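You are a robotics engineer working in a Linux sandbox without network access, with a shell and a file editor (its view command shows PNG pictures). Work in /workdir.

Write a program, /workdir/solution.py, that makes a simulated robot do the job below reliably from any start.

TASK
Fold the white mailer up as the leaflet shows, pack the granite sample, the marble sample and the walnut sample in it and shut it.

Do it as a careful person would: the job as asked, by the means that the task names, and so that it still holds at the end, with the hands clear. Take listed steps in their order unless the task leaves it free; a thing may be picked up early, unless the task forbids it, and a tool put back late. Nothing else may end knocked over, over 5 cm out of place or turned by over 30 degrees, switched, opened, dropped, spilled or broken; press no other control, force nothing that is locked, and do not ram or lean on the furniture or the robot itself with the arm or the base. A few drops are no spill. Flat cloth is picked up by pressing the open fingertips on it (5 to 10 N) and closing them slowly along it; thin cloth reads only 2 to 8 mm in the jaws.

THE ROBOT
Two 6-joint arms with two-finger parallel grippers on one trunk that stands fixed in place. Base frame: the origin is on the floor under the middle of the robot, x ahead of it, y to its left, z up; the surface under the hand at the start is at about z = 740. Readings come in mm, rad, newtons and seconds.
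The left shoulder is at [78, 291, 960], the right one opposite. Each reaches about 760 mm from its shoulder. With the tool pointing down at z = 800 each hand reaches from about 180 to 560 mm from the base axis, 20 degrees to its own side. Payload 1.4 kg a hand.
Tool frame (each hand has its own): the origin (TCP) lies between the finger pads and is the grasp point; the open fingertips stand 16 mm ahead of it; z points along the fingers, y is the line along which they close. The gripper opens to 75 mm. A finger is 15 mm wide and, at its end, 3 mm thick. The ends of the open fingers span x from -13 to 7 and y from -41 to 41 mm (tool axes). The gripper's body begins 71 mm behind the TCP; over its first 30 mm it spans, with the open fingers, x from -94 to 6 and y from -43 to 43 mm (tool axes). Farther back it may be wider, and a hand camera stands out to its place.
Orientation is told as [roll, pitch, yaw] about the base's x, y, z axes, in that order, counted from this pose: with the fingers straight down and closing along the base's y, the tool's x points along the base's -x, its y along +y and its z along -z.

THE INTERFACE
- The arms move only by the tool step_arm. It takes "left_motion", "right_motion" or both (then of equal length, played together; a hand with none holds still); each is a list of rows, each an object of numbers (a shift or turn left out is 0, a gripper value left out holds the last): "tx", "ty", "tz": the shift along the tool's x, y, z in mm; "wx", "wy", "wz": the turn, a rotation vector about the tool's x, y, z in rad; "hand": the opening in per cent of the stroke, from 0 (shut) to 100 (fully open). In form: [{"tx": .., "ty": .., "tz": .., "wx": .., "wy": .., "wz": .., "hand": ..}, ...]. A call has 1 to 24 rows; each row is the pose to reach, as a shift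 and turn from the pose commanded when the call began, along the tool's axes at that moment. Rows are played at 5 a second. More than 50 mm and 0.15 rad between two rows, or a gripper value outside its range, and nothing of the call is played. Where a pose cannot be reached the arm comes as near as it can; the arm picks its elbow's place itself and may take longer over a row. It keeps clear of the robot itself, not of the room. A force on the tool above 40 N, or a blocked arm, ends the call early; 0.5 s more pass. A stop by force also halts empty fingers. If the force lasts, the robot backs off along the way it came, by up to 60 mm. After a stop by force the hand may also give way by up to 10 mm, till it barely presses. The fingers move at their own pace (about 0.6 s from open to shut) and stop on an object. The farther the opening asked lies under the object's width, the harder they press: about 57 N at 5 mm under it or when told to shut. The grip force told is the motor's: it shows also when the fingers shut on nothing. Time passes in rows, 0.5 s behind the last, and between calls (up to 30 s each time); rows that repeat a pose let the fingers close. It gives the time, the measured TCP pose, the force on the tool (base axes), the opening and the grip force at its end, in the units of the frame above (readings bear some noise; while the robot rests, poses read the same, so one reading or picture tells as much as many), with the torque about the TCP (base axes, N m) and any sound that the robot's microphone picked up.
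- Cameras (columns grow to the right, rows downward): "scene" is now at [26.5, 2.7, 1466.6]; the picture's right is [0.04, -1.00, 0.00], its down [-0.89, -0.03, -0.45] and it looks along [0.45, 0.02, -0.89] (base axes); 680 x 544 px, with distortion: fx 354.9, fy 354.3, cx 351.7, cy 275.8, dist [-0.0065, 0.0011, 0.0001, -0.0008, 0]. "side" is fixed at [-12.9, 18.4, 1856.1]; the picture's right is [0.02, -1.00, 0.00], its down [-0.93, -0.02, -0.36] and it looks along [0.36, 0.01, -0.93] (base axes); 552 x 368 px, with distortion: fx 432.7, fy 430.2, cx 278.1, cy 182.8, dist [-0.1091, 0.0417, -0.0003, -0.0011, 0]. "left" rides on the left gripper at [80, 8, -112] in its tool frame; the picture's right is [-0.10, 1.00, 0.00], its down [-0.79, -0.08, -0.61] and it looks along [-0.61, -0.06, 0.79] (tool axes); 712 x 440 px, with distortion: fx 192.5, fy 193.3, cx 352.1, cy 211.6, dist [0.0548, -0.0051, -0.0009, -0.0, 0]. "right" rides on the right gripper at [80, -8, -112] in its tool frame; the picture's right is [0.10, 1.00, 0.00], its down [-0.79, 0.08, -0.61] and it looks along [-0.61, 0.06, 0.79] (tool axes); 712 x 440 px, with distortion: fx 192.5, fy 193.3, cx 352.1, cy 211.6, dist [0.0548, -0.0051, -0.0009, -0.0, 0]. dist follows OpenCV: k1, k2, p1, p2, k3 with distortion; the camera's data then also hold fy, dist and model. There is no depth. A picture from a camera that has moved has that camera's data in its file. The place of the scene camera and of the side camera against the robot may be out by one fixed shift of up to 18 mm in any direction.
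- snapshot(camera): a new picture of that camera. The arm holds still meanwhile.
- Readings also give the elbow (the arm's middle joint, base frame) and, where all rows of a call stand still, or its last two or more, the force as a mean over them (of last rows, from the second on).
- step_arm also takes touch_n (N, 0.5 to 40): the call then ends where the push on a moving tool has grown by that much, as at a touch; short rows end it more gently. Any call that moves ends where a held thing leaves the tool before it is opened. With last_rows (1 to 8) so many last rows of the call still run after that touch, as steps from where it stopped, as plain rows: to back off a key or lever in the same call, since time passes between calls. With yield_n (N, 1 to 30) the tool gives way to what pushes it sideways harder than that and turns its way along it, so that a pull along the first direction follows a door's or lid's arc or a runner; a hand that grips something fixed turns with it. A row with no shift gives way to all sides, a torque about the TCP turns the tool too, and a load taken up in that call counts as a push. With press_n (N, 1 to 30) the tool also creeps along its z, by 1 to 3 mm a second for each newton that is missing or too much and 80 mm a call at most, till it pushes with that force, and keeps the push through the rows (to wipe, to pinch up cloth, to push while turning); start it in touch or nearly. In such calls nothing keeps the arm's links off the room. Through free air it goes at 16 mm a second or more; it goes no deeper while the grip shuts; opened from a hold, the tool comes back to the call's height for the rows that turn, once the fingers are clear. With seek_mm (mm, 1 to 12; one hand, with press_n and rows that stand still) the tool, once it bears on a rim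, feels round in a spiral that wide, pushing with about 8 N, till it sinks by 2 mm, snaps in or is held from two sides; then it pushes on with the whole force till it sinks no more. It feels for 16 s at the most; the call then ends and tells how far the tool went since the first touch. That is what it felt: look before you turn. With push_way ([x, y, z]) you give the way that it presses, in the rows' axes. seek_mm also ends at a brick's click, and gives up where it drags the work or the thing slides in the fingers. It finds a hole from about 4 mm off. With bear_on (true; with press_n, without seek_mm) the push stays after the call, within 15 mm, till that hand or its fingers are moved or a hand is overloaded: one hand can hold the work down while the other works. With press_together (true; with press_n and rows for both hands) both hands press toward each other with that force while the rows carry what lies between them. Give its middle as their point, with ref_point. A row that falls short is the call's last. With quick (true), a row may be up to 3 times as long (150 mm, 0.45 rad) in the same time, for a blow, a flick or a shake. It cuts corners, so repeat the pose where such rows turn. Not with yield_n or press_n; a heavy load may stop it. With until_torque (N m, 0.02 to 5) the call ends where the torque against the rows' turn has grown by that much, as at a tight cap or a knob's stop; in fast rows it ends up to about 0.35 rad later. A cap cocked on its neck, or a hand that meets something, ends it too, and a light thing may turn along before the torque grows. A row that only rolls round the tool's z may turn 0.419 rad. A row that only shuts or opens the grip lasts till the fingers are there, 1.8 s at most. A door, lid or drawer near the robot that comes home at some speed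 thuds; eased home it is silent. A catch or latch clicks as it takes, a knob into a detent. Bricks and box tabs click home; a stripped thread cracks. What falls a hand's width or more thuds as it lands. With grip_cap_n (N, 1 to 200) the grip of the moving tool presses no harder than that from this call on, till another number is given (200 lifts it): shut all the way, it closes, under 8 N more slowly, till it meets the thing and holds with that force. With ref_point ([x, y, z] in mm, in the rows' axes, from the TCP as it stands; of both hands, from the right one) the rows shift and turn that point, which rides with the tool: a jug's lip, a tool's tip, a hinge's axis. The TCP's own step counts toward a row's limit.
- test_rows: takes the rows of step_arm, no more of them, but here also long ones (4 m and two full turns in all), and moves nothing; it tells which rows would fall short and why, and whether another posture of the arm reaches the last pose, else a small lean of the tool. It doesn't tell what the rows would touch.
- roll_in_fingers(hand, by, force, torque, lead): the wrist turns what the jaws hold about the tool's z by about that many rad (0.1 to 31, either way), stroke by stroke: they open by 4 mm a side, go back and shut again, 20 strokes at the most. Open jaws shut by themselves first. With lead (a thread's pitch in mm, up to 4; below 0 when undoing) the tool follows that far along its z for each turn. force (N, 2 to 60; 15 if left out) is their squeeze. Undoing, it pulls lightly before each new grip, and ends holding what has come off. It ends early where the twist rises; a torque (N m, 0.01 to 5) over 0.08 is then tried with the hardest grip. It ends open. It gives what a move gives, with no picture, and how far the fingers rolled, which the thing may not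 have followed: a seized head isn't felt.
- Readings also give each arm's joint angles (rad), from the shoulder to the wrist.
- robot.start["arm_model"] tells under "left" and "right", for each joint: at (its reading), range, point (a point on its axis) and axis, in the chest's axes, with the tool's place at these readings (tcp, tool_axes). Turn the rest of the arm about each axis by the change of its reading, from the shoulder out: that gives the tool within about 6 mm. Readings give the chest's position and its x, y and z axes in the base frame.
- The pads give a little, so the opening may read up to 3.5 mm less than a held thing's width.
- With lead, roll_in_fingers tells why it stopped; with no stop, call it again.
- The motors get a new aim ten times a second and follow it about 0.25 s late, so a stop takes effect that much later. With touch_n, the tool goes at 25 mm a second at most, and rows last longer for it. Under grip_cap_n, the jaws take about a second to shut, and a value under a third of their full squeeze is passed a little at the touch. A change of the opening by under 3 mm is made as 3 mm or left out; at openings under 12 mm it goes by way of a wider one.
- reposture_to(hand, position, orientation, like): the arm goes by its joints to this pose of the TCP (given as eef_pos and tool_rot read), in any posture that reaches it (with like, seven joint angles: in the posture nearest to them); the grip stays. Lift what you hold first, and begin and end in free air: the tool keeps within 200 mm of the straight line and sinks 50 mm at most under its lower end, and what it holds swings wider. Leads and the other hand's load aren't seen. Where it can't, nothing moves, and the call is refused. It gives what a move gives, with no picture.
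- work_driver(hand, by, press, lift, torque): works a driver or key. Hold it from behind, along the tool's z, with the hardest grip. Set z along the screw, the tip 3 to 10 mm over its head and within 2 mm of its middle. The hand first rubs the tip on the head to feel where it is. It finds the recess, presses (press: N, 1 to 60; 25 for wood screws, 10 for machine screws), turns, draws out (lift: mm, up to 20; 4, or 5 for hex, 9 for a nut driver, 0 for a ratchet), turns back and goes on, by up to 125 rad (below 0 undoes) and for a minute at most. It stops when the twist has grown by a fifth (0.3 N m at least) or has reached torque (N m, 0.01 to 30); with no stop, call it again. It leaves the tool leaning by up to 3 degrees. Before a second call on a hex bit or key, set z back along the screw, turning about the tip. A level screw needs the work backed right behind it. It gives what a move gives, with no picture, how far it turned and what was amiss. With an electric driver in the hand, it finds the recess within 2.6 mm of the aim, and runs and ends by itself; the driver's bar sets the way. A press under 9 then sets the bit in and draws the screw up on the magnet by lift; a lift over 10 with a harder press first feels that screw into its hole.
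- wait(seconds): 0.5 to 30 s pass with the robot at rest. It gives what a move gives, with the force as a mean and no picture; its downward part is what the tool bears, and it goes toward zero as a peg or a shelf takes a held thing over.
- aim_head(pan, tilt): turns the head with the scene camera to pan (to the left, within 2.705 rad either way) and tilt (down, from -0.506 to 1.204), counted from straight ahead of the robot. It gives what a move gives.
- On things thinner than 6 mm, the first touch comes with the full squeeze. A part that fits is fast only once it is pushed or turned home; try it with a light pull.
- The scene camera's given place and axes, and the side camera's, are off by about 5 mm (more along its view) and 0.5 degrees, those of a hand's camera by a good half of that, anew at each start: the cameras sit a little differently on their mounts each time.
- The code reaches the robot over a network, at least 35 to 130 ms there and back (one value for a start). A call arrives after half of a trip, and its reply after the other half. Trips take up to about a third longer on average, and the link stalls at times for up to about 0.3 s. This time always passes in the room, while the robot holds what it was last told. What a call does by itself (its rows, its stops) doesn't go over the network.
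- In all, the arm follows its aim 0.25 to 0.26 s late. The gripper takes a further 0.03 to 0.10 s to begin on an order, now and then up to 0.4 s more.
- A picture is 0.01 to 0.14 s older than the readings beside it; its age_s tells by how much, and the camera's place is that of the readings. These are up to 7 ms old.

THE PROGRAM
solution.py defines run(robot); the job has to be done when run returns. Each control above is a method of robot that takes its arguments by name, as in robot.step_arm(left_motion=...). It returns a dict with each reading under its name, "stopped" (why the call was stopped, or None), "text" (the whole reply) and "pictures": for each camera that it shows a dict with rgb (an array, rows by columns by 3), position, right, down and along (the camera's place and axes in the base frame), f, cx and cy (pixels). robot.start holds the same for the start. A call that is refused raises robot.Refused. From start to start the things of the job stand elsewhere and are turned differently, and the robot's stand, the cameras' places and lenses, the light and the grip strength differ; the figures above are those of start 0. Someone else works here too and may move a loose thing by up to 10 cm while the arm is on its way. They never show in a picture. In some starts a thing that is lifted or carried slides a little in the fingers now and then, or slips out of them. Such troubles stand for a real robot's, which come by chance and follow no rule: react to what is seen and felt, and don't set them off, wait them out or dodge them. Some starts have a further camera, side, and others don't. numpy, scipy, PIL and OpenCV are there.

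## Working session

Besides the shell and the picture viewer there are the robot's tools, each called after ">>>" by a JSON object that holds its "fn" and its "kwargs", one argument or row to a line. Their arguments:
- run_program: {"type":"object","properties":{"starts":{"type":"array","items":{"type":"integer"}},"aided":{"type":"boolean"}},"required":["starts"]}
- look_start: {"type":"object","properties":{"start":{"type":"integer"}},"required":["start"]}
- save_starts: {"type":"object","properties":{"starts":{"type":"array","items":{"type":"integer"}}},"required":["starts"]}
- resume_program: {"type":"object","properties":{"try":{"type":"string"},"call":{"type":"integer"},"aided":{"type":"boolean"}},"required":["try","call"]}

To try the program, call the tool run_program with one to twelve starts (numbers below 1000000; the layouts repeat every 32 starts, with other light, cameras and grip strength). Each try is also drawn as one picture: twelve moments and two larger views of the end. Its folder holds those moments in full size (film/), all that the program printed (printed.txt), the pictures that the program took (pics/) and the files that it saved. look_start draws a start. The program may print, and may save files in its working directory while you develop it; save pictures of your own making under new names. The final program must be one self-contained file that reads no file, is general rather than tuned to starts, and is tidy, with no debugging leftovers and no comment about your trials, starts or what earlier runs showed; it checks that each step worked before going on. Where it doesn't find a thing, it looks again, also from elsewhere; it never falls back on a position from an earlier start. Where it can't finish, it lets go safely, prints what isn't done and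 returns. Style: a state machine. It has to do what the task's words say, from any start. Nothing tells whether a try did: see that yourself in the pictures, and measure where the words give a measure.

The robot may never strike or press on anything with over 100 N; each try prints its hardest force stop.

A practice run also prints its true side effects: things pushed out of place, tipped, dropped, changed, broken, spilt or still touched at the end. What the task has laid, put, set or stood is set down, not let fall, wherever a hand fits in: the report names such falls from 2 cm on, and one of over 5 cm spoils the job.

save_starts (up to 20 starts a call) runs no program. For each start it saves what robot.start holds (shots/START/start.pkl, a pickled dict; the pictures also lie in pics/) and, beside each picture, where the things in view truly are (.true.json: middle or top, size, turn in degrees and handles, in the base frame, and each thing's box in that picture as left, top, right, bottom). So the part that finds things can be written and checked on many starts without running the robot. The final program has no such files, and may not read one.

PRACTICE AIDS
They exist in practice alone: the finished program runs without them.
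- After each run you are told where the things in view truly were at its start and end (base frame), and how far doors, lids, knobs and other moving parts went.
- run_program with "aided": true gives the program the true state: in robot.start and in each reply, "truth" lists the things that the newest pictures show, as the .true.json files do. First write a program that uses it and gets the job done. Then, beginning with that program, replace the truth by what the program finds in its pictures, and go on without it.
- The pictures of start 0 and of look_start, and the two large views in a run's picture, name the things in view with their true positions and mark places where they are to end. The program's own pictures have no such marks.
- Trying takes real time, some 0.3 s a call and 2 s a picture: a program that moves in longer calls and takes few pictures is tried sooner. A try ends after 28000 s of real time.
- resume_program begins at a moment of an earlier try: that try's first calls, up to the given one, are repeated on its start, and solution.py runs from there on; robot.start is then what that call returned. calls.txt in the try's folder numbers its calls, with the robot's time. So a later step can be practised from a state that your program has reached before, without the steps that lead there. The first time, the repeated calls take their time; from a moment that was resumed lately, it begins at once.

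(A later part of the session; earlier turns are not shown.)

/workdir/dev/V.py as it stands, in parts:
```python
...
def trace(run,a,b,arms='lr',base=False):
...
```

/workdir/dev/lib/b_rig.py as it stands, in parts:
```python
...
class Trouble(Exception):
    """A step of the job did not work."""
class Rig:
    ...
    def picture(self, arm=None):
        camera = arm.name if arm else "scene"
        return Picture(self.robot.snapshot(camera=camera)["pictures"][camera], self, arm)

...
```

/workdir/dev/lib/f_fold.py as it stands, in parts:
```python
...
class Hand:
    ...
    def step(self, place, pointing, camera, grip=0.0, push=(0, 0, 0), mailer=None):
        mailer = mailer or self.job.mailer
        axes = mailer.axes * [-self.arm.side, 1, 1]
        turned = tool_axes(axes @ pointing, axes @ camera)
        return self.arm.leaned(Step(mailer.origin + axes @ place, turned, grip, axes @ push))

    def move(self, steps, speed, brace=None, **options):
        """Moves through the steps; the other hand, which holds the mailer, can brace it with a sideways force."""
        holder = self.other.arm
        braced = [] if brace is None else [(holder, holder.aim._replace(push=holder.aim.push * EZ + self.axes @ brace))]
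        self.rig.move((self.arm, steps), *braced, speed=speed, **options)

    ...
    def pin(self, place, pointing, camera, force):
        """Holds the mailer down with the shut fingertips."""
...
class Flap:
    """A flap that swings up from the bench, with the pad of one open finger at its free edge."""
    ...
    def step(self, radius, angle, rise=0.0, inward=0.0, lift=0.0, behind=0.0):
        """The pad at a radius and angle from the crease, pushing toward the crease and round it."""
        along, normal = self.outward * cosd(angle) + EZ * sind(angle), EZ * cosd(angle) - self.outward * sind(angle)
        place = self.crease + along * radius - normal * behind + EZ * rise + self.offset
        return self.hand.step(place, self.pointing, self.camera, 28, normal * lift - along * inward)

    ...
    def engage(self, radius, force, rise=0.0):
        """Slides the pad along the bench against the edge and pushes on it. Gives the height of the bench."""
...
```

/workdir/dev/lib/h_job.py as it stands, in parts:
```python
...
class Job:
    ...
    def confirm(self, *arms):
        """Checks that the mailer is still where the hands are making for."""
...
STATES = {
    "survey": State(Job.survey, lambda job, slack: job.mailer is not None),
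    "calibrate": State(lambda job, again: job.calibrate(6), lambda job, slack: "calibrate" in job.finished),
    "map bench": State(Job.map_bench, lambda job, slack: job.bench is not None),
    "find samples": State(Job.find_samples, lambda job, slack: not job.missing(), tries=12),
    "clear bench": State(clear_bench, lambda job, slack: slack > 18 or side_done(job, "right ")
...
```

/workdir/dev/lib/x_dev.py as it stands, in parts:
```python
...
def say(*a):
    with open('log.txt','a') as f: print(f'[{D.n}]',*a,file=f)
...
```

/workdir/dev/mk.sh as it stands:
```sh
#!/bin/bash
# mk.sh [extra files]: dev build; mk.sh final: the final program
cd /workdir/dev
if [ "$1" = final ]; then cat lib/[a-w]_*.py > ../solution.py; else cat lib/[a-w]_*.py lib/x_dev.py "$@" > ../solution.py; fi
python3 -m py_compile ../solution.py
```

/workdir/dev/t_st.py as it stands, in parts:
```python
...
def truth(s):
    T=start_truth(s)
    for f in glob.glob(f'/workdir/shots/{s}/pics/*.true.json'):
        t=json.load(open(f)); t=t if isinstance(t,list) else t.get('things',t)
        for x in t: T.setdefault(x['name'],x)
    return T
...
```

```bash
cd /workdir; cat dev/lib/b_rig.py; cat dev/V.py; cat runs/078_start42/log.txt | cut -c1-220 | tail -50
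```

```text
# ---------------------------------------------------------------- motion

class Trouble(Exception):
    """A step of the job did not work."""


class Rig:
    """Both arms, moved through true fingertip poses."""

    def __init__(self, robot):
        self.robot = robot
        self.carrying, self.clicks = False, 0
        self.head_terms = np.zeros(6)
        self.left, self.right = self.arms = Arm("left"), Arm("right")
        self.take(robot.start)
        for arm in self.arms:
            arm.resync()
            arm.adrift = False

    def take(self, reply):
        self.reply = reply
        for arm in self.arms:
            arm.take(reply)

    def other(self, arm):
        return self.left if arm is self.right else self.right

    def move(self, *jobs, speed=25.0, **options):
        """Moves arms along straight lines through their steps, at so many mm a row. False if it was stopped."""
        plans = []
        for arm, way in jobs:
            at, steps = arm.aim, []
            for step in way if isinstance(way, list) else [way]:
                count = max(np.linalg.norm(step.p - at.p) / speed, np.linalg.norm(rotvec(at.R.T @ step.R)) / 0.11,
                            np.linalg.norm(step.push - at.push) / 5, 1)
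                count = math.ceil(count - 1e-6)
                steps += [blend(at, step, i / count) for i in range(1, count + 1)]
                at = step
            plans.append((arm, [(step, arm.solve(step._replace(p=step.p + arm.trim))) for step in steps]))
        return self.play(plans, options)

    def swing(self, *jobs):
        """Moves arms by their joints through free air, each through its steps."""
        plans = []
        for arm, way in jobs:
            arm.trim = np.zeros(3)
            at, rows = inverse(arm.side, *arm.command), []
            at = arm.joints if at is None else at
            for step in way if isinstance(way, list) else [way]:
                q = arm.solve(step)
                if q is None:
                    raise Trouble(f"the {arm.name} hand can't reach {step.p.round()}")
                count = math.ceil(max(np.abs(q - at)[:3].sum() / 0.1, np.abs(q - at).sum() / 0.2, 1))
                rows += [(step, kept_clear(arm.side, at + (q - at) * i / count)) for i in range(1, count)] + [(step, q)]
                at = q
            plans.append((arm, rows))
        return self.play(plans, {})

    def play(self, plans, options, patience=15):
        """Plays rows of (step, joint angles), going on after card has slid off a finger or jolted the resting hand."""
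        plans = [(arm, self.spaced(arm, rows)) for arm, rows in plans]
        length = max(len(rows) for _, rows in plans)
        holding = [(arm, arm.aim) for arm in self.arms if arm not in dict(plans)]
        plans = [(arm, rows + rows[-1:] * (length - len(rows))) for arm, rows in plans]
        for first in range(0, length, 24):
            motion = {}
            for arm, rows in plans:
                p0, R0 = arm.command
                motion[arm.name + "_motion"] = [
                    dict(zip(("tx", "ty", "tz", "wx", "wy", "wz", "hand"),
                             map(float, (*R0.T @ (p - p0), *rotvec(R0.T @ R), np.clip(step.grip / 0.75, 0, 100)))))
                    for step, p, R in rows[first:first + 24]]
            self.take(self.robot.step_arm(**motion, **options))
            self.clicks += "".join(re.findall("heard:.*", self.reply["text"])).count("click")
            halted = self.reply["stopped"] or "short" in self.reply["text"]
            for arm, rows in plans:
                step, p, R = rows[first:first + 24][-1]
                arm.aim, arm.command = step, (p, R)
            for arm in self.arms if self.reply["stopped"] else dict(plans) if halted else ():
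                arm.resync()
            jolts = [arm.name + r" hand\): the force" for arm, aim in holding if aim.push.any()]
            lost = re.search(r"row (\d+).*(" + "|".join(["held thing left"] + jolts) + ")", self.reply["text"])
            if lost and patience > 0 and not self.carrying:
                if holding:
                    self.move(*holding, speed=4)
                done = min(first + int(lost[1]), length - 1)
                return self.play([(arm, [(step, inverse(arm.side, p, R)) for step, p, R in rows[done:]])
                                  for arm, rows in plans], options, patience - (5 if "force" in lost[2] else 1))
            if halted and "touch_n" in options and self.reply["stopped"]:
                return False
            if halted:
                raise Trouble("a move ended early: " + str(self.reply["stopped"] or "out of reach"))
        return True

    @staticmethod
    def spaced(arm, rows):
        """TCP poses for the rows' joint angles, with more rows put in where one would be too long."""
        out, at = [], Step(*arm.command)
        for step, q in rows:
            if joint_room(q) < 0.004:
                raise Trouble(f"the {arm.name} hand can't reach {step.p.round()}")
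            to = Step(*forward(arm.side, q)[:2])
            count = math.ceil(max(np.linalg.norm(to.p - at.p) / 45, np.linalg.norm(rotvec(at.R.T @ to.R)) / 0.14, 0.5))
            out += [(step, *blend(at, to, i / count)[:2]) for i in range(1, count + 1)]
            at = to
        return out

    def settle(self, *arms, tolerance=0.8, limit=8, **pressing):
        """Takes out what the soft joints leave of the way: in free air, or along a top that is pressed on."""
        for _ in range(3):
            errors = [(arm, (arm.aim.p - arm.pose().p) * [1, 1, not pressing]) for arm in arms]
            errors = [(arm, error) for arm, error in errors if np.linalg.norm(error) > tolerance]
            if not errors:
                return
            for arm, error in errors:
                trim = np.clip(arm.trim + 0.9 * error, -limit, limit)
                if joint_room(arm.solve(arm.aim._replace(p=arm.aim.p + trim))) > 0.01:
                    arm.trim = trim
            self.move(*[(arm, arm.aim) for arm in arms], **pressing)

    def anchor(self, *arms):
        """Makes the commanded poses known again, in free air."""
        for arm in arms:
            place, angles, joints = (self.reply[arm.name + key] for key in ("_eef_pos", "_tool_rot", "_joint angles"))
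            arm.resync()
            with suppress(self.robot.Refused):
                self.take(self.robot.reposture_to(hand=arm.name, position=place, orientation=angles, like=joints))
                arm.adrift = False

    def picture(self, arm=None):
        camera = arm.name if arm else "scene"
        return Picture(self.robot.snapshot(camera=camera)["pictures"][camera], self, arm)

    def wait(self, seconds):
        self.take(self.robot.wait(seconds=seconds))
# helpers for looking at dev logs
exec(open('/workdir/dev/L.py').read())
src=open('/workdir/dev/lib/x_dev.py').read(); exec(src[src.index('def plain'):src.index('def _picture')])
np.set_printoptions(precision=1,suppress=True,linewidth=200)
_L={}
def load(run):
    if run not in _L: _L[run]=pickle.load(open(glob.glob(f'/workdir/runs/{run}*')[0]+'/log.pkl','rb')) if '_start' not in run else pickle.load(open(f'/workdir/runs/{run}/log.pkl','rb'))
    return _L[run]
def job_at(run,n):
    """job, picture, truth of picture call n"""
    L=load(run); e=next(e for e in L['pics'] if e['n']>=n); s=rich(e['state']); job=Job(Rob(s['reply'])); restore(job,s)
    k=[k for k in L['saves'] if k<=e['n']]
    b=rich(L['saves'][max(k)][1])['bench'] if k else None
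    if b: restore(job,s|dict(bench=b))
    d=dict(e['pic']); d['rgb']=cv2.imdecode(d['png'],1)[:,:,::-1]
    return job,Picture(d,job.rig,getattr(job.rig,e['cam'],None)),e['truth']
def trace(run,a,b,arms='lr',base=False):
    L=load(run)
    for t in L['trace']:
        if a<=t[1][0]<=b:
            n,k,r,aims=rich(t); job=job_at(run,max([e['n'] for e in L['pics'] if e['n']<=n] or [n]))[0]; job.rig.take(r); out=f'{n}'
            nxt=[rich(u)[3] for u in L['trace'] if u[1][0]>n][:1] or [aims]
            for h,(aim,trim) in zip(job.hands,nxt[0]):
                if h.arm.name[0] in arms:
                    A,o=(np.eye(3),vec(0,0,740)) if base else (h.axes,job.mailer.origin)
                    out+=f' {h.arm.name[0]} aim{(aim.p-o)@A} at{(h.arm.pose().p-o)@A} F{(h.arm.force@A).round().astype(int)} g{h.arm.gap:.0f}'
            print(out)
def crop(p,im,centre,w,h,sc):
    c=(p.project(centre)*sc).astype(int); im=cv2.copyMakeBorder(im,h,h,w,w,0); return im[c[1]+h//2:c[1]+h//2+h,c[0]+w//2:c[0]+w//2+w]
def view(run,ns,w=400,h=300,sc=2,cols=3,edges=True,at=(0,20,40)):
    ims=[]
    for n in ns:
        job,p,T=job_at(run,n); s=sc*(1 if p.arm else 1.6)
        im=draw(p,job.mailer,s) if edges else cv2.resize(p.rgb[:,:,::-1],None,fx=s,fy=s,interpolation=cv2.INTER_CUBIC)
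        ims.append(crop(p,im,job.mailer.at(*at),w,h,s)); cv2.putText(ims[-1],str(n),(3,14),0,.5,(0,0,255))
    sheet(ims,cols)
[0] >>> survey  t=0 real=0
[4]    track 1 share 1.00 moved 6.3 [275.2  27.9 -80.2]
[5]    = [275.7  28.1 -80.1]/[283.  25. -80.] back=-4 lo=-5/0 
[5] >>> calibrate  t=8 real=13
[30]    = [276.1  28.3 -80.3]/[283.  25. -80.] 
[30] >>> map bench  t=42 real=55
[36]    track 3 share 0.74 moved 1.3 [276.7  27.  -80.3]
[36]    = [276.7  27.  -80.3]/[283.  25. -80.] 
[36] >>> find samples  t=45 real=64
[44]    = [276.3  28.4 -80.4]/[283.  25. -80.]  gra=[213. 410. 160.]/[222. 404. 749. 160.] mar=[405. 326.  12.]/[409. 321. 749.   3.] wal=[ 472. -182.   24.]/[ 479. -182.  749.   22.]
[44] >>> clear bench  t=54 real=83
[46]    locate walnut [ 472. -180.   24.] 0.76 [ 479. -182.  749.   22.]
[48]    locate walnut [ 472. -180.   24.] 0.78 [ 479. -182.  749.   22.]
[59]    locate walnut [ 470. -362.    0.] 0.77 [ 476. -362.  749.  179.]
[63]    = [276.3  28.5 -80.3]/[283.  25. -80.]  gra=[213. 410. 160.]/[222. 404. 749. 160.] mar=[405. 326.  12.]/[409. 321. 749.   3.] wal=[ 470. -362.    0.]/[ 476. -362.  749.  179.]
[63] >>> bring mailer  t=81 real=115
[79]    track 3 share 0.87 moved 10.2 [375.2 -10.1 -88.3]
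[79]    = [375.2 -10.1 -88.3]/[382. -13. -88.] 
[79] >>> refine calibration  t=108 real=163
[116]    = [375.1 -10.3 -88.2]/[382. -13. -88.] 
[116] >>> front wall  t=155 real=219
[133]    TROUBLE <run_path>.Trouble: the front wall slipped off the finger []
[150]    = [375.5 -10.9 -88. ]/[383. -14. -88.] 
[150] >>> front wall 1 t=208 real=306
[169]    TROUBLE <run_path>.Trouble: the front wall slipped off the finger []
[186]    = [376.3 -11.4 -87.3]/[384. -14. -87.] 
[186] >>> front wall 2 t=264 real=393
[205]    TROUBLE <run_path>.Trouble: the front wall slipped off the finger []
[222]    track 3 share 0.87 moved 3.4 [378.3 -12.7 -86.6]
[222]    = [378.3 -12.7 -86.6]/[386. -15. -87.] 
[222] >>> front wall 3 t=319 real=476
[239]    TROUBLE <run_path>.Trouble: the front wall slipped off the finger []
[256]    track 3 share 0.86 moved 5.8 [381.7 -13.2 -85.2]
[256]    = [381.7 -13.2 -85.2]/[390. -16. -85.] 
[256] >>> front wall 4 t=373 real=555
[272]    TROUBLE <run_path>.Trouble: the front wall slipped off the finger []
[289]    track 3 share 0.86 moved 9.7 [387.2 -13.3 -83. ]
[289]    = [387.2 -13.3 -83. ]/[395. -16. -83.] 
[289] >>> place mailer  t=427 real=629
[305]    track 3 share 0.85 moved 14.1 [391.3  -7.7 -87.9]
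[305]    = [391.3  -7.7 -87.9]/[399. -10. -88.] 
[305] >>> place mailer 1 t=453 real=655
[321]    track 3 share 0.85 moved 13.4 [391.   -7.2 -88.1]
[321]    = [391.   -7.2 -88.1]/[399. -10. -88.] 
[321] >>> place mailer 2 t=475 real=676
[336]    track 3 share 0.86 moved 13.3 [391.   -7.4 -88.1]
[336]    = [391.   -7.4 -88.1]/[399. -10. -88.] 
[336] STOPPED at front wall t=496 real=698
```

```bash
cd /workdir/dev; cat ../runs/079_start42/log.txt | cut -c1-200 | sed -n 14,32p; python3 -c "
exec(open('V.py').read())
print('078'); trace('078_start42',118,134,'lr')
print('079'); trace('079_start42',138,153,'lr')
print('079'); trace('079_start42',326,342,'r')
"
```

```text
[62]    locate walnut [ 470. -370.    0.] 0.73 [ 475. -368.  749.  178.]
[66]    = [276.2  28.7 -80.3]/[283.  25. -80.]  gra=[213. 410. 160.]/[222. 404. 749. 160.] mar=[401. 326.  16.]/[409. 321. 749.   3.] wal=[ 470. -370.    0.]/[ 475. -368.  749.  178.]
[66] >>> bring mailer  t=83 real=90
[82]    track 3 share 0.88 moved 13.3 [373.1 -10.  -87.8]
[82]    = [373.1 -10.  -87.8]/[380. -13. -88.] 
[82] >>> place mailer  t=110 real=129
[97]    = [380.2  -9.5 -90.2]/[388. -12. -90.] 
[97] >>> refine calibration  t=131 real=148
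[134]    = [380.1  -9.4 -90.1]/[388. -12. -90.] 
[134] >>> front wall  t=178 real=192
[153]   TRIAL (0.03, 0.19) 13 0 6 HELD rise 2.4 pad 6.2 angle 3.1 rest 1.3
[169]   TRIAL (0, 0.19) 13 0 6 HELD rise 3.2 pad 4.6 angle 2.4 rest 1.3
[185]   TRIAL (-0.04, 0.19) 13 0 6 HELD rise 2.7 pad 5.6 angle 3.2 rest 1.2
[202]   TRIAL (0, 0.13) 13 0 6 HELD rise 2.8 pad 6.4 angle 3.3 rest 1.2
[219]   TRIAL (0, 0.25) 13 0 6 HELD rise 2.9 pad 5.4 angle 2.7 rest 1.2
[235]   TRIAL (0, 0.19) 13 0.05 6 HELD rise 2.3 pad 5.4 angle 3.0 rest 1.3
[250]   TRIAL (0, 0.19) 13 -0.05 6 HELD rise 2.3 pad 7.0 angle 4.7 rest 1.0
[265]   TRIAL (0.03, 0.19) 10 0 6 HELD rise 2.0 pad 4.8 angle 3.1 rest 1.3
[280]   TRIAL (0.03, 0.19) 8 0 6 HELD rise 1.8 pad 3.9 angle 2.3 rest 1.3
078
119 l aim[10.  18.  10.3] at[ 9.8 17.8 11.2] F[ 2 -1  2] g0 r aim[233.3 -50.3 130. ] at[233.6 -50.5 129.4] F[ 0  1 -2] g0
120 l aim[10.  18.   2.3] at[12.6 17.1  0.5] F[ 0 -1 26] g0 r aim[233.3 -50.3 130. ] at[233.5 -50.5 129.4] F[-1  0 -2] g0
123 l aim[10.  18.   2.3] at[12.5 17.   0.6] F[ 2  0 24] g0 r aim[  34.9 -116.6   62.6] at[  35.4 -115.4   62.7] F[ 1 -1  0] g28
124 l aim[10.  18.   2.3] at[12.5 17.   0.6] F[ 2  0 24] g0 r aim[  34.9 -116.6   10.6] at[  35.6 -116.3   11.2] F[ 1 -1  3] g28
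125 l aim[10.  18.   2.3] at[12.5 17.   0.6] F[ 1  0 25] g0 r aim[  34.9 -116.6   10.6] at[  35.4 -116.5   10. ] F[ 1 -1  0] g28
126 l aim[10.  18.   2.3] at[12.5 17.   0.5] F[ 1  0 26] g0 r aim[  34.9 -116.6    2.6] at[  34.5 -117.1    3. ] F[-2  0 11] g28
127 l aim[10.  18.   2.3] at[13.8 13.1 -0.6] F[ 3  3 24] g0 r aim[  34.9 -106.6    3. ] at[  36.5 -112.9    3.2] F[  3 -10  12] g29
128 l aim[10.  18.   2.3] at[13.8 13.1 -0.5] F[ 3  3 25] g0 r aim[  34.9 -106.6    3. ] at[  35.8 -107.2    4.8] F[-2 -6  4] g29
129 l aim[10.  18.   2.3] at[13.8 11.8 -0.8] F[ 1  8 24] g0 r aim[  34.9 -106.6    3. ] at[  36.6 -106.5    3.4] F[ -5 -11  19] g29
130 l aim[10.  18.   2.3] at[13.8 11.7 -0.8] F[ 2  7 24] g0 r aim[  34.9 -106.6    3. ] at[  36.7 -105.5    5.4] F[  1 -13   5] g29
131 l aim[10.  18.   2.3] at[13.8 11.8 -0.7] F[ 2  8 24] g0 r aim[  34.9 -101.5   27.1] at[ 21.1 -60.3  37.4] F[0 0 0] g28
132 l aim[10.  18.   2.3] at[13.7 11.7 -0.7] F[ 2  7 24] g0 r aim[  34.9 -101.5   27.1] at[ 21.2 -60.   37.7] F[-1  0 -2] g28
133 l aim[10.  18.   2.3] at[12.5 16.4  0. ] F[ 1  0 26] g0 r aim[  34.9 -123.9   68.9] at[  33.9 -122.7   67.4] F[ 4 -2  0] g28
134 l aim[10.  18.   2.3] at[10.6 17.6  3.4] F[ 2  4 13] g0 r aim[  34.9 -123.9   68.9] at[  33.6 -122.9   67.7] F[ 0  0 -1] g28
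079
138 l aim[10.  18.   2.3] at[13.5 16.6 -0.2] F[ 1 -2 27] g0 r aim[235.7 -47.6 130. ] at[236.4 -47.4 130.2] F[ 0  0 -1] g0
141 l aim[10.  18.   2.3] at[13.4 15.8 -0.6] F[ 3  0 25] g0 r aim[  34.8 -116.4   62.6] at[  35.1 -117.9   62.1] F[ 6 -2  1] g28
142 l aim[10.  18.   2.3] at[13.3 15.9 -0.5] F[ 3  0 26] g0 r aim[  34.8 -116.4   10.6] at[  34.1 -116.6   10.9] F[ 1 -1  3] g28
143 l aim[10.  18.   2.3] at[13.3 15.9 -0.5] F[ 3  1 26] g0 r aim[  34.8 -116.4    2.6] at[  34.1 -118.2    3.1] F[-2  0  9] g28
144 l aim[10.  18.   2.3] at[13.9 13.4 -1. ] F[ 2  3 25] g0 r aim[  34.8 -106.4    3.1] at[  36.5 -113.9    3.1] F[ 1 -9 13] g29
145 l aim[10.  18.   2.3] at[13.9 13.3 -0.9] F[ 3  3 25] g0 r aim[  34.8 -106.4    3.1] at[  36.3 -106.8    4.4] F[ 2 -8  4] g29
146 l aim[10.  18.   2.3] at[13.9 11.6 -2. ] F[ 4  5 26] g0 r aim[  34.8 -106.4    3.1] at[  36.9 -106.2    3.7] F[-2 -9 19] g29
147 l aim[10.  18.   2.3] at[13.9 11.5 -1.9] F[ 4  6 26] g0 r aim[  34.8 -106.4    3.1] at[  37.2 -104.9    5.5] F[ -3 -11   3] g29
148 l aim[10.  18.   2.3] at[13.9 11.5 -1.9] F[ 3  7 25] g0 r aim[  34.8 -106.1    9.3] at[  37.  -104.4    9.3] F[  0 -12  -2] g29
151 l aim[ 9.9 17.4  2.3] at[12.5 15.9  0.2] F[ 4  1 25] g0 r aim[  35.  -125.8   56.7] at[  36.1 -126.    55.8] F[-1  0 -3] g28
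079
329 r aim[  34.8 -116.8   62.6] at[  34.1 -116.7   62.5] F[ 5 -2  0] g28
330 r aim[  34.8 -116.8   10.6] at[  34.6 -116.7   12.4] F[ 2 -2  1] g28
331 r aim[  34.8 -116.8   10.6] at[  34.4 -117.    10.5] F[0 0 1] g28
332 r aim[  34.8 -116.8    2.6] at[  34.7 -118.1    2.7] F[-3  2 14] g28
333 r aim[  34.8 -106.8    2.7] at[  37.  -114.     2.4] F[ 3 -9 19] g29
334 r aim[  34.8 -106.8    2.7] at[  37.1 -107.     3.9] F[ 0 -7  6] g29
335 r aim[  34.8 -106.8    2.7] at[  37.5 -106.2    3.3] F[  2 -13  18] g29
336 r aim[  34.8 -106.8    2.7] at[  38.  -105.1    5.2] F[  3 -15   8] g29
337 r aim[  34.8 -101.7   26.7] at[  38. -101.   25.] F[  1 -13  -4] g29
340 r aim[  35.  -124.2   68.9] at[  35.4 -124.1   66.8] F[-4  1 -2] g28
```

```bash
cd /workdir/dev
cat > /tmp/x2.py <<'E'
def truth_front(job):
    D.truth={}; job.rig.picture(); t=D.truth.get('white mailer front wall'); return t['now'] if t else -99
def trial(job,pointing,force,lift=4,tops=(2,4,6,9,12,16,20,24)):
    w=job.right; flap=Flap(w,(35,-61.5),(0,-1),(1,0,0),pointing); radius=63.2
    height=flap.engage(radius,force); say('  TRIAL',pointing,force,'height',round(height,1),flap.pad(),truth_front(job))
    for a in tops:
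        w.move(flap.step(radius-4,a,height,force,lift*min(1,a/18)),2.2)
        pad=flap.pad(); held=pad@flap.outward>40
        say('     ',a,pad,(w.arm.force@w.axes).round(),truth_front(job))
        if not held: break
    top=a
    down=[flap.step(radius-2,0.3*top,0,0.6*force,1),flap.step(radius+3,top/2),flap.step(radius+15,top/2)]
    w.move((down if held else [])+[flap.step(radius+15,top/2,50)],10,brace=np.zeros(3))
    say('  rest',truth_front(job))
    job.confirm(w.arm); return held
def exp(job,again):
    job.left.pin((10,18,3),(-0.7,-0.1,-1),(0.7,-1,0),22)
    for p,f in [((.03,.19),13),((0,.19),13),((-.04,.19),13),((0,.25),13),((0,.19),9)]:
        if trial(job,(*p,-1),f): break
    job.tries['front wall']=9; raise Trouble('done')
STATES['front wall']=STATES['front wall']._replace(act=exp)
E
python3 res.py 078_start42 116 "" /tmp/x2.py; cat res.py
```

```text
078_start42 116 front wall
# res.py RUNDIR CALL [STOPSTATE] [extra.py]: dev build that resumes there
import sys,pickle,zlib,base64,os,glob
d=glob.glob(f'/workdir/runs/{sys.argv[1]}*')[0]; n=int(sys.argv[2]); name,s=pickle.load(open(d+'/log.pkl','rb'))['saves'][n]
open('/tmp/res_.py','w').write(f"RESUME={base64.b64encode(zlib.compress(pickle.dumps((n,name,s))))!r}\nSTOP={(sys.argv[3] if len(sys.argv)>3 else None)!r}\n")
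os.system('/workdir/dev/mk.sh /tmp/res_.py '+' '.join(sys.argv[4:])); print(os.path.basename(d),n,name)
```

>>> {"fn": "resume_program", "kwargs": {
  "try": "078_start42",
  "call": 116,
  "aided": true
}}

```text
start 42: the program ran to its end; ended at 248 s after 105 calls; force stops 0; side effects: none; picture: runs/080_start42/film.png
truly, at the start (base frame, mm): white mailer middle [283.0, 25.0, 741.0], turned -80.0 degrees; granite sample middle [222.0, 404.0, 749.0], turned -110.0 degrees; white mailer inside top [287.0, 26.0, 743.0], turned -80.0 degrees; marble sample middle [409.0, 321.0, 749.0], turned -87.0 degrees; walnut sample middle [479.0, -182.0, 749.0], turned -68.0 degrees; white mailer right outer wall middle [307.0, -113.0, 741.0], turned to 0.0 degrees (shut 90.0, open 0.0); white mailer right front ear middle [216.0, -121.0, 741.0], turned to -0.0 degrees (shut 90.0, open 0.0); white mailer left inner wall middle [248.0, 231.0, 741.0], turned to 0.0 degrees (shut 90.0, open 0.0); white mailer right wall top middle [313.0, -147.0, 741.0], turned to 0.0 degrees (shut 90.0, open 0.0); white mailer front wall middle [192.0, 9.0, 741.0], turned to 0.0 degrees (shut 90.0, open 0.0); white mailer left wall top middle [254.0, 197.0, 741.0], turned to 0.0 degrees (shut 90.0, open 0.0); white mailer right back ear middle [396.0, -90.0, 741.0], turned to 0.0 degrees (shut 90.0, open 0.0); white mailer right inner wall middle [319.0, -181.0, 741.0], turned to 0.0 degrees (shut 90.0, open 0.0); white mailer back wall middle [375.0, 41.0, 741.0], turned to -0.0 degrees (shut 90.0, open 0.0); white mailer left outer wall middle [260.0, 163.0, 741.0], turned to 0.0 degrees (shut 90.0, open 0.0); white mailer left back ear middle [351.0, 171.0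, 741.0], turned to 0.0 degrees (shut 90.0, open 0.0)
truly, at the end (base frame, mm): white mailer middle [384.0, -14.0, 741.0], turned -87.0 degrees; granite sample middle [222.0, 404.0, 749.0], turned -110.0 degrees; white mailer inside top [388.0, -14.0, 743.0], turned -87.0 degrees; marble sample middle [409.0, 321.0, 749.0], turned -87.0 degrees; walnut sample middle [476.0, -362.0, 749.0], turned -91.0 degrees; white mailer left inner wall middle [375.0, 195.0, 742.0], turned to 0.0 degrees (shut 90.0, open 0.0); white mailer right inner wall middle [394.0, -223.0, 742.0], turned to -0.0 degrees (shut 90.0, open 0.0); white mailer left wall top middle [376.0, 161.0, 742.0], turned to 0.0 degrees (shut 90.0, open 0.0); white mailer right wall top middle [392.0, -188.0, 742.0], turned to 0.0 degrees (shut 90.0, open 0.0); white mailer right front ear middle [299.0, -150.0, 744.0], turned to 0.2 degrees (shut 90.0, open 0.0); white mailer left outer wall middle [378.0, 126.0, 742.0], turned to 0.1 degrees (shut 90.0, open 0.0); white mailer right outer wall middle [390.0, -154.0, 742.0], turned to 0.1 degrees (shut 90.0, open 0.0); white mailer left front ear middle [287.0, 114.0, 744.0], turned to 0.0 degrees (shut 90.0, open 0.0); white mailer left back ear middle [470.0, 123.0, 742.0], turned to 0.3 degrees (shut 90.0, open 0.0); white mailer right back ear middle [482.0, -142.0, 742.0], turned to 0.0 degrees (shut 90.0, open 0.0); white mailer front wall middle [291.0, -18.0, 744.0], turned to 4.9 degrees (shut 90.0, open 0.0)
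truly, parts that move: white mailer right outer wall turns from 90 (shut) to 0 (open) degrees: 0 at the start, 0 to 0.1 on the way, 0.1 at the end; white mailer right front ear turns from 90 (shut) to 0 (open) degrees: -0 at the start, -0 to 0.2 on the way, 0.2 at the end; white mailer left inner wall turns from 90 (shut) to 0 (open) degrees: 0 at the start, 0 to 0 on the way, 0 at the end; white mailer right wall top turns from 90 (shut) to 0 (open) degrees: 0 at the start, 0 to 0 on the way, 0 at the end; white mailer front wall turns from 90 (shut) to 0 (open) degrees: 0 at the start, 0 to 18.4 on the way, 4.9 at the end; white mailer left wall top turns from 90 (shut) to 0 (open) degrees: 0 at the start, 0 to 0 on the way, 0 at the end; white mailer right back ear turns from 90 (shut) to 0 (open) degrees: 0 at the start, 0 to 0 on the way, 0 at the end; white mailer right inner wall turns from 90 (shut) to 0 (open) degrees: 0 at the start, 0 to 0 on the way, -0 at the end
front wall: done
end front wall {'front wall': 8}
```

```bash
cd /workdir; cut -c1-200 runs/080_start42/log.txt
```

```text
[116] >>> front wall  t=0 real=114
[130]   TRIAL (0.03, 0.19, -1) 13 height 0.4 [  3.1 -57.4   2.7] 0.1
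[132]       2 [  2.9 -57.4   3.5] [  2. -14.  -0.] 0.1
[134]       4 [  2.6 -57.6   4.1] [  1. -11.  -2.] 0.8
[136]       6 [  2.7 -57.3   6.9] [  1. -12.  -3.] 3.0
[138]       9 [  2.7 -57.    9.6] [  0. -12.  -5.] 5.8
[140]       12 [  2.7 -56.6  14. ] [  2. -13.  -3.] 9.7
[142]       16 [  3.  -55.4  18.1] [  1. -12.  -4.] 13.3
[144]       20 [-12.  -14.2  32.4] [-1. -0. -1.] 0.1
[146]   rest 0.1
[157]   TRIAL (0, 0.19, -1) 13 height 0.3 [  2.9 -57.4   2.5] 0.1
[159]       2 [  2.4 -57.4   3. ] [  2. -11.  -0.] 0.2
[161]       4 [  2.5 -56.8   4.2] [  1. -12.  -2.] 0.9
[163]       6 [  2.5 -56.8   5.8] [ -0. -13.  -4.] 2.6
[165]       9 [  2.5 -56.4   8.8] [ -3. -10.  -2.] 5.2
[167]       12 [  2.7 -55.8  12.1] [ -0. -13.  -3.] 8.2
[169]       16 [  3.3 -54.6  15.8] [  2. -12.  -3.] 10.8
[171]       20 [-12.6 -12.   31.9] [-2.  3. -2.] 0.0
[173]   rest 0.0
[184]   TRIAL (-0.04, 0.19, -1) 13 height 0.2 [  3.5 -56.8   2.7] 0.1
[186]       2 [  3.1 -56.6   3.2] [ -1. -12.   1.] 0.1
[188]       4 [  3.  -56.5   4.3] [ -0. -12.  -4.] 0.8
[190]       6 [  3.  -56.5   6.1] [  1. -11.  -3.] 2.6
[192]       9 [  3.1 -56.3   8.9] [  0. -11.  -3.] 5.2
[194]       12 [  3.2 -55.9  11.9] [  1. -13.  -3.] 7.7
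[196]       16 [  3.4 -55.1  15.9] [ -2. -10.  -3.] 11.6
[198]       20 [  3.5 -54.2  19.2] [  1. -13.  -5.] 14.4
[200]       24 [  3.4 -53.2  23.2] [  1. -13.  -5.] 18.4
[202]   rest 4.9
[204]    TROUBLE <run_path>.Trouble: done []
[221]    = [376.3 -11.2 -87.5]/[384. -14. -87.] front=5/5 
[221] STOPPED at front wall t=248 real=244
```

```bash
cd /workdir/dev
cat > /tmp/x2.py <<'E'
def truth_front(job):
    D.truth={}; job.rig.picture(); t=D.truth.get('white mailer front wall'); return t['now'] if t else -99
def trial(job,pointing,yaw,force=13,top=13):
    w=job.right; flap=Flap(w,(35,-61.5),(0,-1),(1,yaw,0),pointing); radius=63.2
    height=flap.engage(radius,force); p0=flap.pad()
    w.move([flap.step(radius-4,a,height,force,4*min(1,a/18)) for a in np.linspace(0,top,4)],2.5)
    a=truth_front(job); held=flap.pad()@flap.outward>40; last=None; F=None
    for f in (13,11.5,10,9,8,7,6,5,4):
        if not held: break
        w.move(flap.step(radius-4,top,height,f,4*top/18),2.5)
        pad=flap.pad(); held=pad@flap.outward>50
        if held: last=f; F=(w.arm.force@w.axes).round()
    say('  TRIAL',pointing[:2],yaw,'engaged',p0-(0,0,height),'angle',a,'least',last,F)
    w.move([flap.step(radius+15,top/2,50)],10,brace=np.zeros(3))
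    job.confirm(w.arm)
def exp(job,again):
    job.left.pin((10,18,3),(-0.7,-0.1,-1),(0.7,-1,0),22)
    for p,y in VAR[again:]:
        job.tries['front wall']+=1
        trial(job,(*p,-1),y)
    job.tries['front wall']=99; raise Trouble('done')
VAR=[((.03,.19),0),((-.02,.19),0),((-.06,.19),0),((-.1,.19),0),((.07,.19),0),((-.02,.12),0),((-.02,.27),0),((-.02,.19),.06),((-.02,.19),-.06),((-.02,.35),0),((.03,.19),0)]
STATES['front wall']=STATES['front wall']._replace(act=exp,tries=40)
E
python3 res.py 078_start42 116 "" /tmp/x2.py; grep -n "front wall" ../runs/077_start51/log.txt ../runs/076_start35/log.txt | cut -c1-150
```

```text
078_start42 116 front wall
../runs/077_start51/log.txt:16:[98] >>> front wall  t=137 real=149
../runs/077_start51/log.txt:17:[115]    TROUBLE <run_path>.Trouble: the front wall slipped off the finger []
../runs/077_start51/log.txt:19:[132] >>> front wall 1 t=192 real=209
../runs/076_start35/log.txt:42:[170] >>> front wall  t=233 real=258
../runs/076_start35/log.txt:43:[190]    TROUBLE <run_path>.Trouble: the front wall slipped off the finger []
../runs/076_start35/log.txt:45:[207] >>> front wall 1 t=288 real=314
```

>>> {"fn": "resume_program", "kwargs": {
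  "try": "078_start42",
  "call": 116,
  "aided": true
}}

```text
start 42: the program ran to its end; ended at 1058 s after 495 calls; force stops 0; side effects: none; picture: runs/081_start42/film.png
truly, at the start (base frame, mm): white mailer middle [283.0, 25.0, 741.0], turned -80.0 degrees; granite sample middle [222.0, 404.0, 749.0], turned -110.0 degrees; white mailer inside top [287.0, 26.0, 743.0], turned -80.0 degrees; marble sample middle [409.0, 321.0, 749.0], turned -87.0 degrees; walnut sample middle [479.0, -182.0, 749.0], turned -68.0 degrees; white mailer right outer wall middle [307.0, -113.0, 741.0], turned to 0.0 degrees (shut 90.0, open 0.0); white mailer right front ear middle [216.0, -121.0, 741.0], turned to -0.0 degrees (shut 90.0, open 0.0); white mailer left inner wall middle [248.0, 231.0, 741.0], turned to 0.0 degrees (shut 90.0, open 0.0); white mailer right wall top middle [313.0, -147.0, 741.0], turned to 0.0 degrees (shut 90.0, open 0.0); white mailer front wall middle [192.0, 9.0, 741.0], turned to 0.0 degrees (shut 90.0, open 0.0); white mailer left wall top middle [254.0, 197.0, 741.0], turned to 0.0 degrees (shut 90.0, open 0.0); white mailer right back ear middle [396.0, -90.0, 741.0], turned to 0.0 degrees (shut 90.0, open 0.0); white mailer right inner wall middle [319.0, -181.0, 741.0], turned to 0.0 degrees (shut 90.0, open 0.0); white mailer back wall middle [375.0, 41.0, 741.0], turned to -0.0 degrees (shut 90.0, open 0.0); white mailer left outer wall middle [260.0, 163.0, 741.0], turned to 0.0 degrees (shut 90.0, open 0.0); white mailer left back ear middle [351.0, 171.0, 741.0], turned to 0.0 degrees (shut 90.0, open 0.0)
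truly, at the end (base frame, mm): white mailer middle [396.0, -10.0, 741.0], turned -87.0 degrees; granite sample middle [222.0, 404.0, 749.0], turned -110.0 degrees; white mailer inside top [400.0, -10.0, 743.0], turned -87.0 degrees; marble sample middle [409.0, 321.0, 749.0], turned -87.0 degrees; walnut sample middle [476.0, -362.0, 749.0], turned -91.0 degrees; white mailer left inner wall middle [387.0, 199.0, 742.0], turned to -0.0 degrees (shut 90.0, open 0.0); white mailer right inner wall middle [406.0, -219.0, 742.0], turned to -0.0 degrees (shut 90.0, open 0.0); white mailer left wall top middle [388.0, 165.0, 742.0], turned to 0.6 degrees (shut 90.0, open 0.0); white mailer right wall top middle [404.0, -185.0, 742.0], turned to -0.0 degrees (shut 90.0, open 0.0); white mailer left lid wing middle [465.0, 114.0, 865.0], turned to 0.7 degrees (shut 90.0, open 0.0); white mailer right front ear middle [310.0, -146.0, 742.0], turned to 0.2 degrees (shut 90.0, open 0.0); white mailer right lid wing middle [463.0, -124.0, 866.0], turned to 33.3 degrees (shut 90.0, open 0.0); white mailer left outer wall middle [390.0, 130.0, 742.0], turned to 0.0 degrees (shut 90.0, open 0.0); white mailer left front ear middle [299.0, 118.0, 742.0], turned to 1.1 degrees (shut 90.0, open 0.0); white mailer right outer wall middle [402.0, -150.0, 742.0], turned to 0.0 degrees (shut 90.0, open 0.0); white mailer left back ear middle [430.0, 93.0, 775.0], turned to 98.1 degrees (shut 90.0, open 0.0)
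truly, parts that move: white mailer right outer wall turns from 90 (shut) to 0 (open) degrees: 0 at the start, 0 to 0.1 on the way, 0 at the end; white mailer right front ear turns from 90 (shut) to 0 (open) degrees: -0 at the start, -0 to 0.2 on the way, 0.2 at the end; white mailer left inner wall turns from 90 (shut) to 0 (open) degrees: 0 at the start, 0 to 0 on the way, -0 at the end; white mailer right wall top turns from 90 (shut) to 0 (open) degrees: 0 at the start, 0 to 0 on the way, -0 at the end; white mailer front wall turns from 90 (shut) to 0 (open) degrees: 0 at the start, 0 to 11.3 on the way, 0.2 at the end; white mailer left wall top turns from 90 (shut) to 0 (open) degrees: 0 at the start, 0 to 0.7 on the way, 0.6 at the end; white mailer right back ear turns from 90 (shut) to 0 (open) degrees: 0 at the start, -64.8 to 0.1 on the way, -30.7 at the end; white mailer right inner wall turns from 90 (shut) to 0 (open) degrees: 0 at the start, 0 to 0 on the way, -0 at the end
front wall: done
left ears: a move ended early: stopped in row 6 (left hand): the arm was blocked; the commanded pose is now the measured one
left ears: a move ended early: stopped in row 6 (left hand): the arm was blocked; the commanded pose is now the measured one
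end left ears {'front wall': 98, 'place mailer': 2, 'left ears': 4}
```

```bash
cd /workdir; cut -c1-200 runs/081_start42/log.txt
```

```text
[116] >>> front wall  t=0 real=0
[135]   TRIAL (0.03, 0.19) 0 engaged [  2.5 -57.6   2.3] angle 9.8 least 10 [ 3. -9. -2.]
[148]   TRIAL (-0.02, 0.19) 0 engaged [  2.  -57.1   2.2] angle 0.0 least None None
[151]    track 2 share 0.88 moved 3.6 [376.5 -11.  -87.5]
[167]   TRIAL (-0.06, 0.19) 0 engaged [  3.1 -57.    2.7] angle 9.1 least 10 [-4. -6. -4.]
[184]   TRIAL (-0.1, 0.19) 0 engaged [  2.6 -56.8   2.8] angle 9.9 least 13 [ -0. -12.  -3.]
[198]   TRIAL (0.07, 0.19) 0 engaged [  2.1 -57.    2.8] angle 0.0 least None None
[219]   TRIAL (-0.02, 0.12) 0 engaged [  3.1 -56.6   2.6] angle 10.1 least 6 [-2. -4. -3.]
[240]   TRIAL (-0.02, 0.27) 0 engaged [  3.  -57.1   3.5] angle 8.6 least 7 [-0. -6. -2.]
[253]   TRIAL (-0.02, 0.19) 0.06 engaged [  2.2 -57.1   2.5] angle 0.0 least None None
[274]   TRIAL (-0.02, 0.19) -0.06 engaged [  2.1 -56.5   2.8] angle 9.3 least 7 [ 6. -9. -1.]
[293]   TRIAL (-0.02, 0.35) 0 engaged [  3.9 -57.4   3.9] angle 8.3 least 8 [ 3. -7.  1.]
[308]   TRIAL (0.03, 0.19) 0 engaged [  3.  -57.3   2.8] angle 10.0 least 13 [ -0. -11.  -3.]
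[311]    TROUBLE <run_path>.Trouble: done []
[328]    = [377.9 -12.2 -86.8]/[386. -14. -87.] 
[328] >>> lift lid  t=384 real=304
[348]    track 2 share 0.99 moved 6.5 [384.5 -11.3 -86.7]
[371]    track 1 share 0.94 moved 3.2 [379.7 -11.8 -86.8]
[376]    track 2 share 0.88 moved 3.1 [380.4 -10.1 -86.6]
[387]    track 3 share 0.86 moved 8.7 [384.5 -11.4 -84.6]
[387]    = [384.5 -11.4 -84.6]/[392. -15. -85.] back=41/-0 rw=31/32 
[387] >>> place mailer  t=498 real=431
[402]    track 3 share 0.84 moved 13.2 [389.2  -9.  -87.1]
[402]    = [389.2  -9.  -87.1]/[397. -12. -87.] back=36/43 rw=30/31 
[402] >>> place mailer 1 t=523 real=452
[417]    track 3 share 0.85 moved 13.3 [389.1  -7.9 -87.3]
[417]    = [389.1  -7.9 -87.3]/[397. -11. -87.] back=35/37 rw=30/30 
[417] >>> place mailer 2 t=544 real=469
[432]    track 3 share 0.84 moved 13.2 [388.9  -7.  -87.4]
[432]    = [388.9  -7.  -87.4]/[397.  -9. -87.] back=35/37 rbe=-3/-2 rw=30/30 
[432] >>> back wall  t=566 real=489
[457]    = [389.   -8.2 -87.5]/[396. -10. -87.] back=94/37 lbe=-31/-31 rbe=-30/-2 rw=33/33 
[457] >>> left ears  t=625 real=571
[476]    ! step_arm ['the left forearm leant on something, up to 15 N', 'stopped in row 6 (left hand): the arm was blocked; the commanded pose is now the measured one']
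[476]    TROUBLE <run_path>.Trouble: a move ended early: stopped in row 6 (left hand): the arm was blocked; the commanded pose is now the measured one ['fold_ears 1306', 'fold_ear 1292', 'move 1009']
[494]    track 3 share 0.67 moved 1.3 [389.   -7.9 -87.6]
[494]    track 3 share 0.67 moved 6.5 [389.   -7.9 -87.6]
[494]    track 3 share 0.66 moved 24.1 [389.2  -8.1 -87.5]
[494]    track 3 share 0.67 moved 24.7 [389.1  -7.9 -87.6]
[494]    track 3 share 0.30 moved 4.1 [417.5  -7.2 -96. ]
[494]    = [389.1  -7.9 -87.6]/[396. -10. -87.] front=68/0 back=90/94 lfe=6/1 lbe=-30/-31 rbe=-30/-31 rw=33/33 
[494] >>> left ears 1 t=701 real=677
[496]    track 1 share 0.70 moved 0.8 [389.2  -7.6 -87.3]
[500]    track 2 share 0.77 moved 1.0 [388.8  -8.7 -87.5]
[513]    ! step_arm ['the left forearm leant on something, up to 13 N', 'stopped in row 6 (left hand): the arm was blocked; the commanded pose is now the measured one']
[513]    TROUBLE <run_path>.Trouble: a move ended early: stopped in row 6 (left hand): the arm was blocked; the commanded pose is now the measured one ['fold_ears 1306', 'fold_ear 1292', 'move 1009']
[531]    track 3 share 0.66 moved 1.4 [388.   -8.  -87.6]
[531]    track 3 share 0.66 moved 3.1 [388.   -8.  -87.6]
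[531]    track 3 share 0.66 moved 16.2 [388.   -8.  -87.6]
[531]    track 3 share 0.66 moved 12.4 [388.   -8.  -87.6]
[531]    track 3 share 0.47 moved 17.5 [401.9  -6.7 -91.2]
[531]    = [388.   -8.  -87.6]/[395. -10. -88.] front=68/0 back=90/90 lfe=6/1 lbe=-30/-31 lt=-3/1 rbe=-29/-31 rw=34/33 
[531] >>> left ears 2 t=800 real=784
[533]    track 1 share 0.70 moved 1.0 [388.2  -7.3 -87.5]
[538]    track 2 share 0.76 moved 0.7 [387.7  -8.5 -87.6]
[562]    track 3 share 0.67 moved 1.1 [388.3  -7.6 -87.6]
[562]    track 3 share 0.67 moved 3.0 [388.3  -7.6 -87.6]
[562]    track 3 share 0.67 moved 19.7 [388.2  -7.7 -87.6]
[562]    track 3 share 0.67 moved 17.1 [388.2  -7.6 -87.6]
[562]    track 3 share 0.68 moved 39.2 [388.1  -7.7 -87.6]
[562]    = [388.1  -7.7 -87.6]/[396. -10. -87.] front=67/0 back=83/90 lfe=6/1 lbe=98/98 lt=-4/1 rbe=-30/-31 rw=34/33 
[562] >>> left ears 3 t=900 real=907
[564]    track 1 share 0.70 moved 1.7 [389.3  -7.4 -87.3]
[568]    track 2 share 0.77 moved 1.3 [388.7  -8.5 -87.4]
[586]    track 3 share 0.67 moved 1.3 [388.4  -7.5 -87.6]
[586]    track 3 share 0.67 moved 3.3 [388.4  -7.5 -87.6]
[586]    track 3 share 0.67 moved 12.5 [388.4  -7.4 -87.6]
[586]    track 3 share 0.67 moved 16.6 [388.4  -7.5 -87.6]
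[586]    track 3 share 0.67 moved 34.7 [388.3  -7.4 -87.6]
[586]    = [388.3  -7.4 -87.6]/[396. -10. -87.] front=67/0 back=83/83 lfe=6/1 lbe=98/98 lt=-5/1 rbe=-29/-31 rw=34/33 
[586] >>> left ears 4 t=978 real=1001
[588]    track 1 share 0.71 moved 1.5 [389.4  -7.2 -87.4]
[593]    track 2 share 0.77 moved 1.0 [388.7  -8.  -87.4]
[611]    track 3 share 0.69 moved 0.6 [388.7  -7.6 -87.5]
[611]    track 3 share 0.69 moved 2.9 [388.7  -7.6 -87.5]
[611]    track 3 share 0.69 moved 16.6 [388.7  -7.6 -87.5]
[611]    track 3 share 0.69 moved 12.9 [388.7  -7.6 -87.5]
[611]    track 3 share 0.69 moved 38.9 [387.6  -7.7 -87.5]
[611]    = [388.7  -7.6 -87.5]/[396. -10. -87.] front=68/0 back=83/83 lfe=6/1 lbe=99/98 lt=-5/1 li=4/-0 rbe=-30/-31 rw=34/33 
[611] STOPPED at left ears t=1058 real=1088
```

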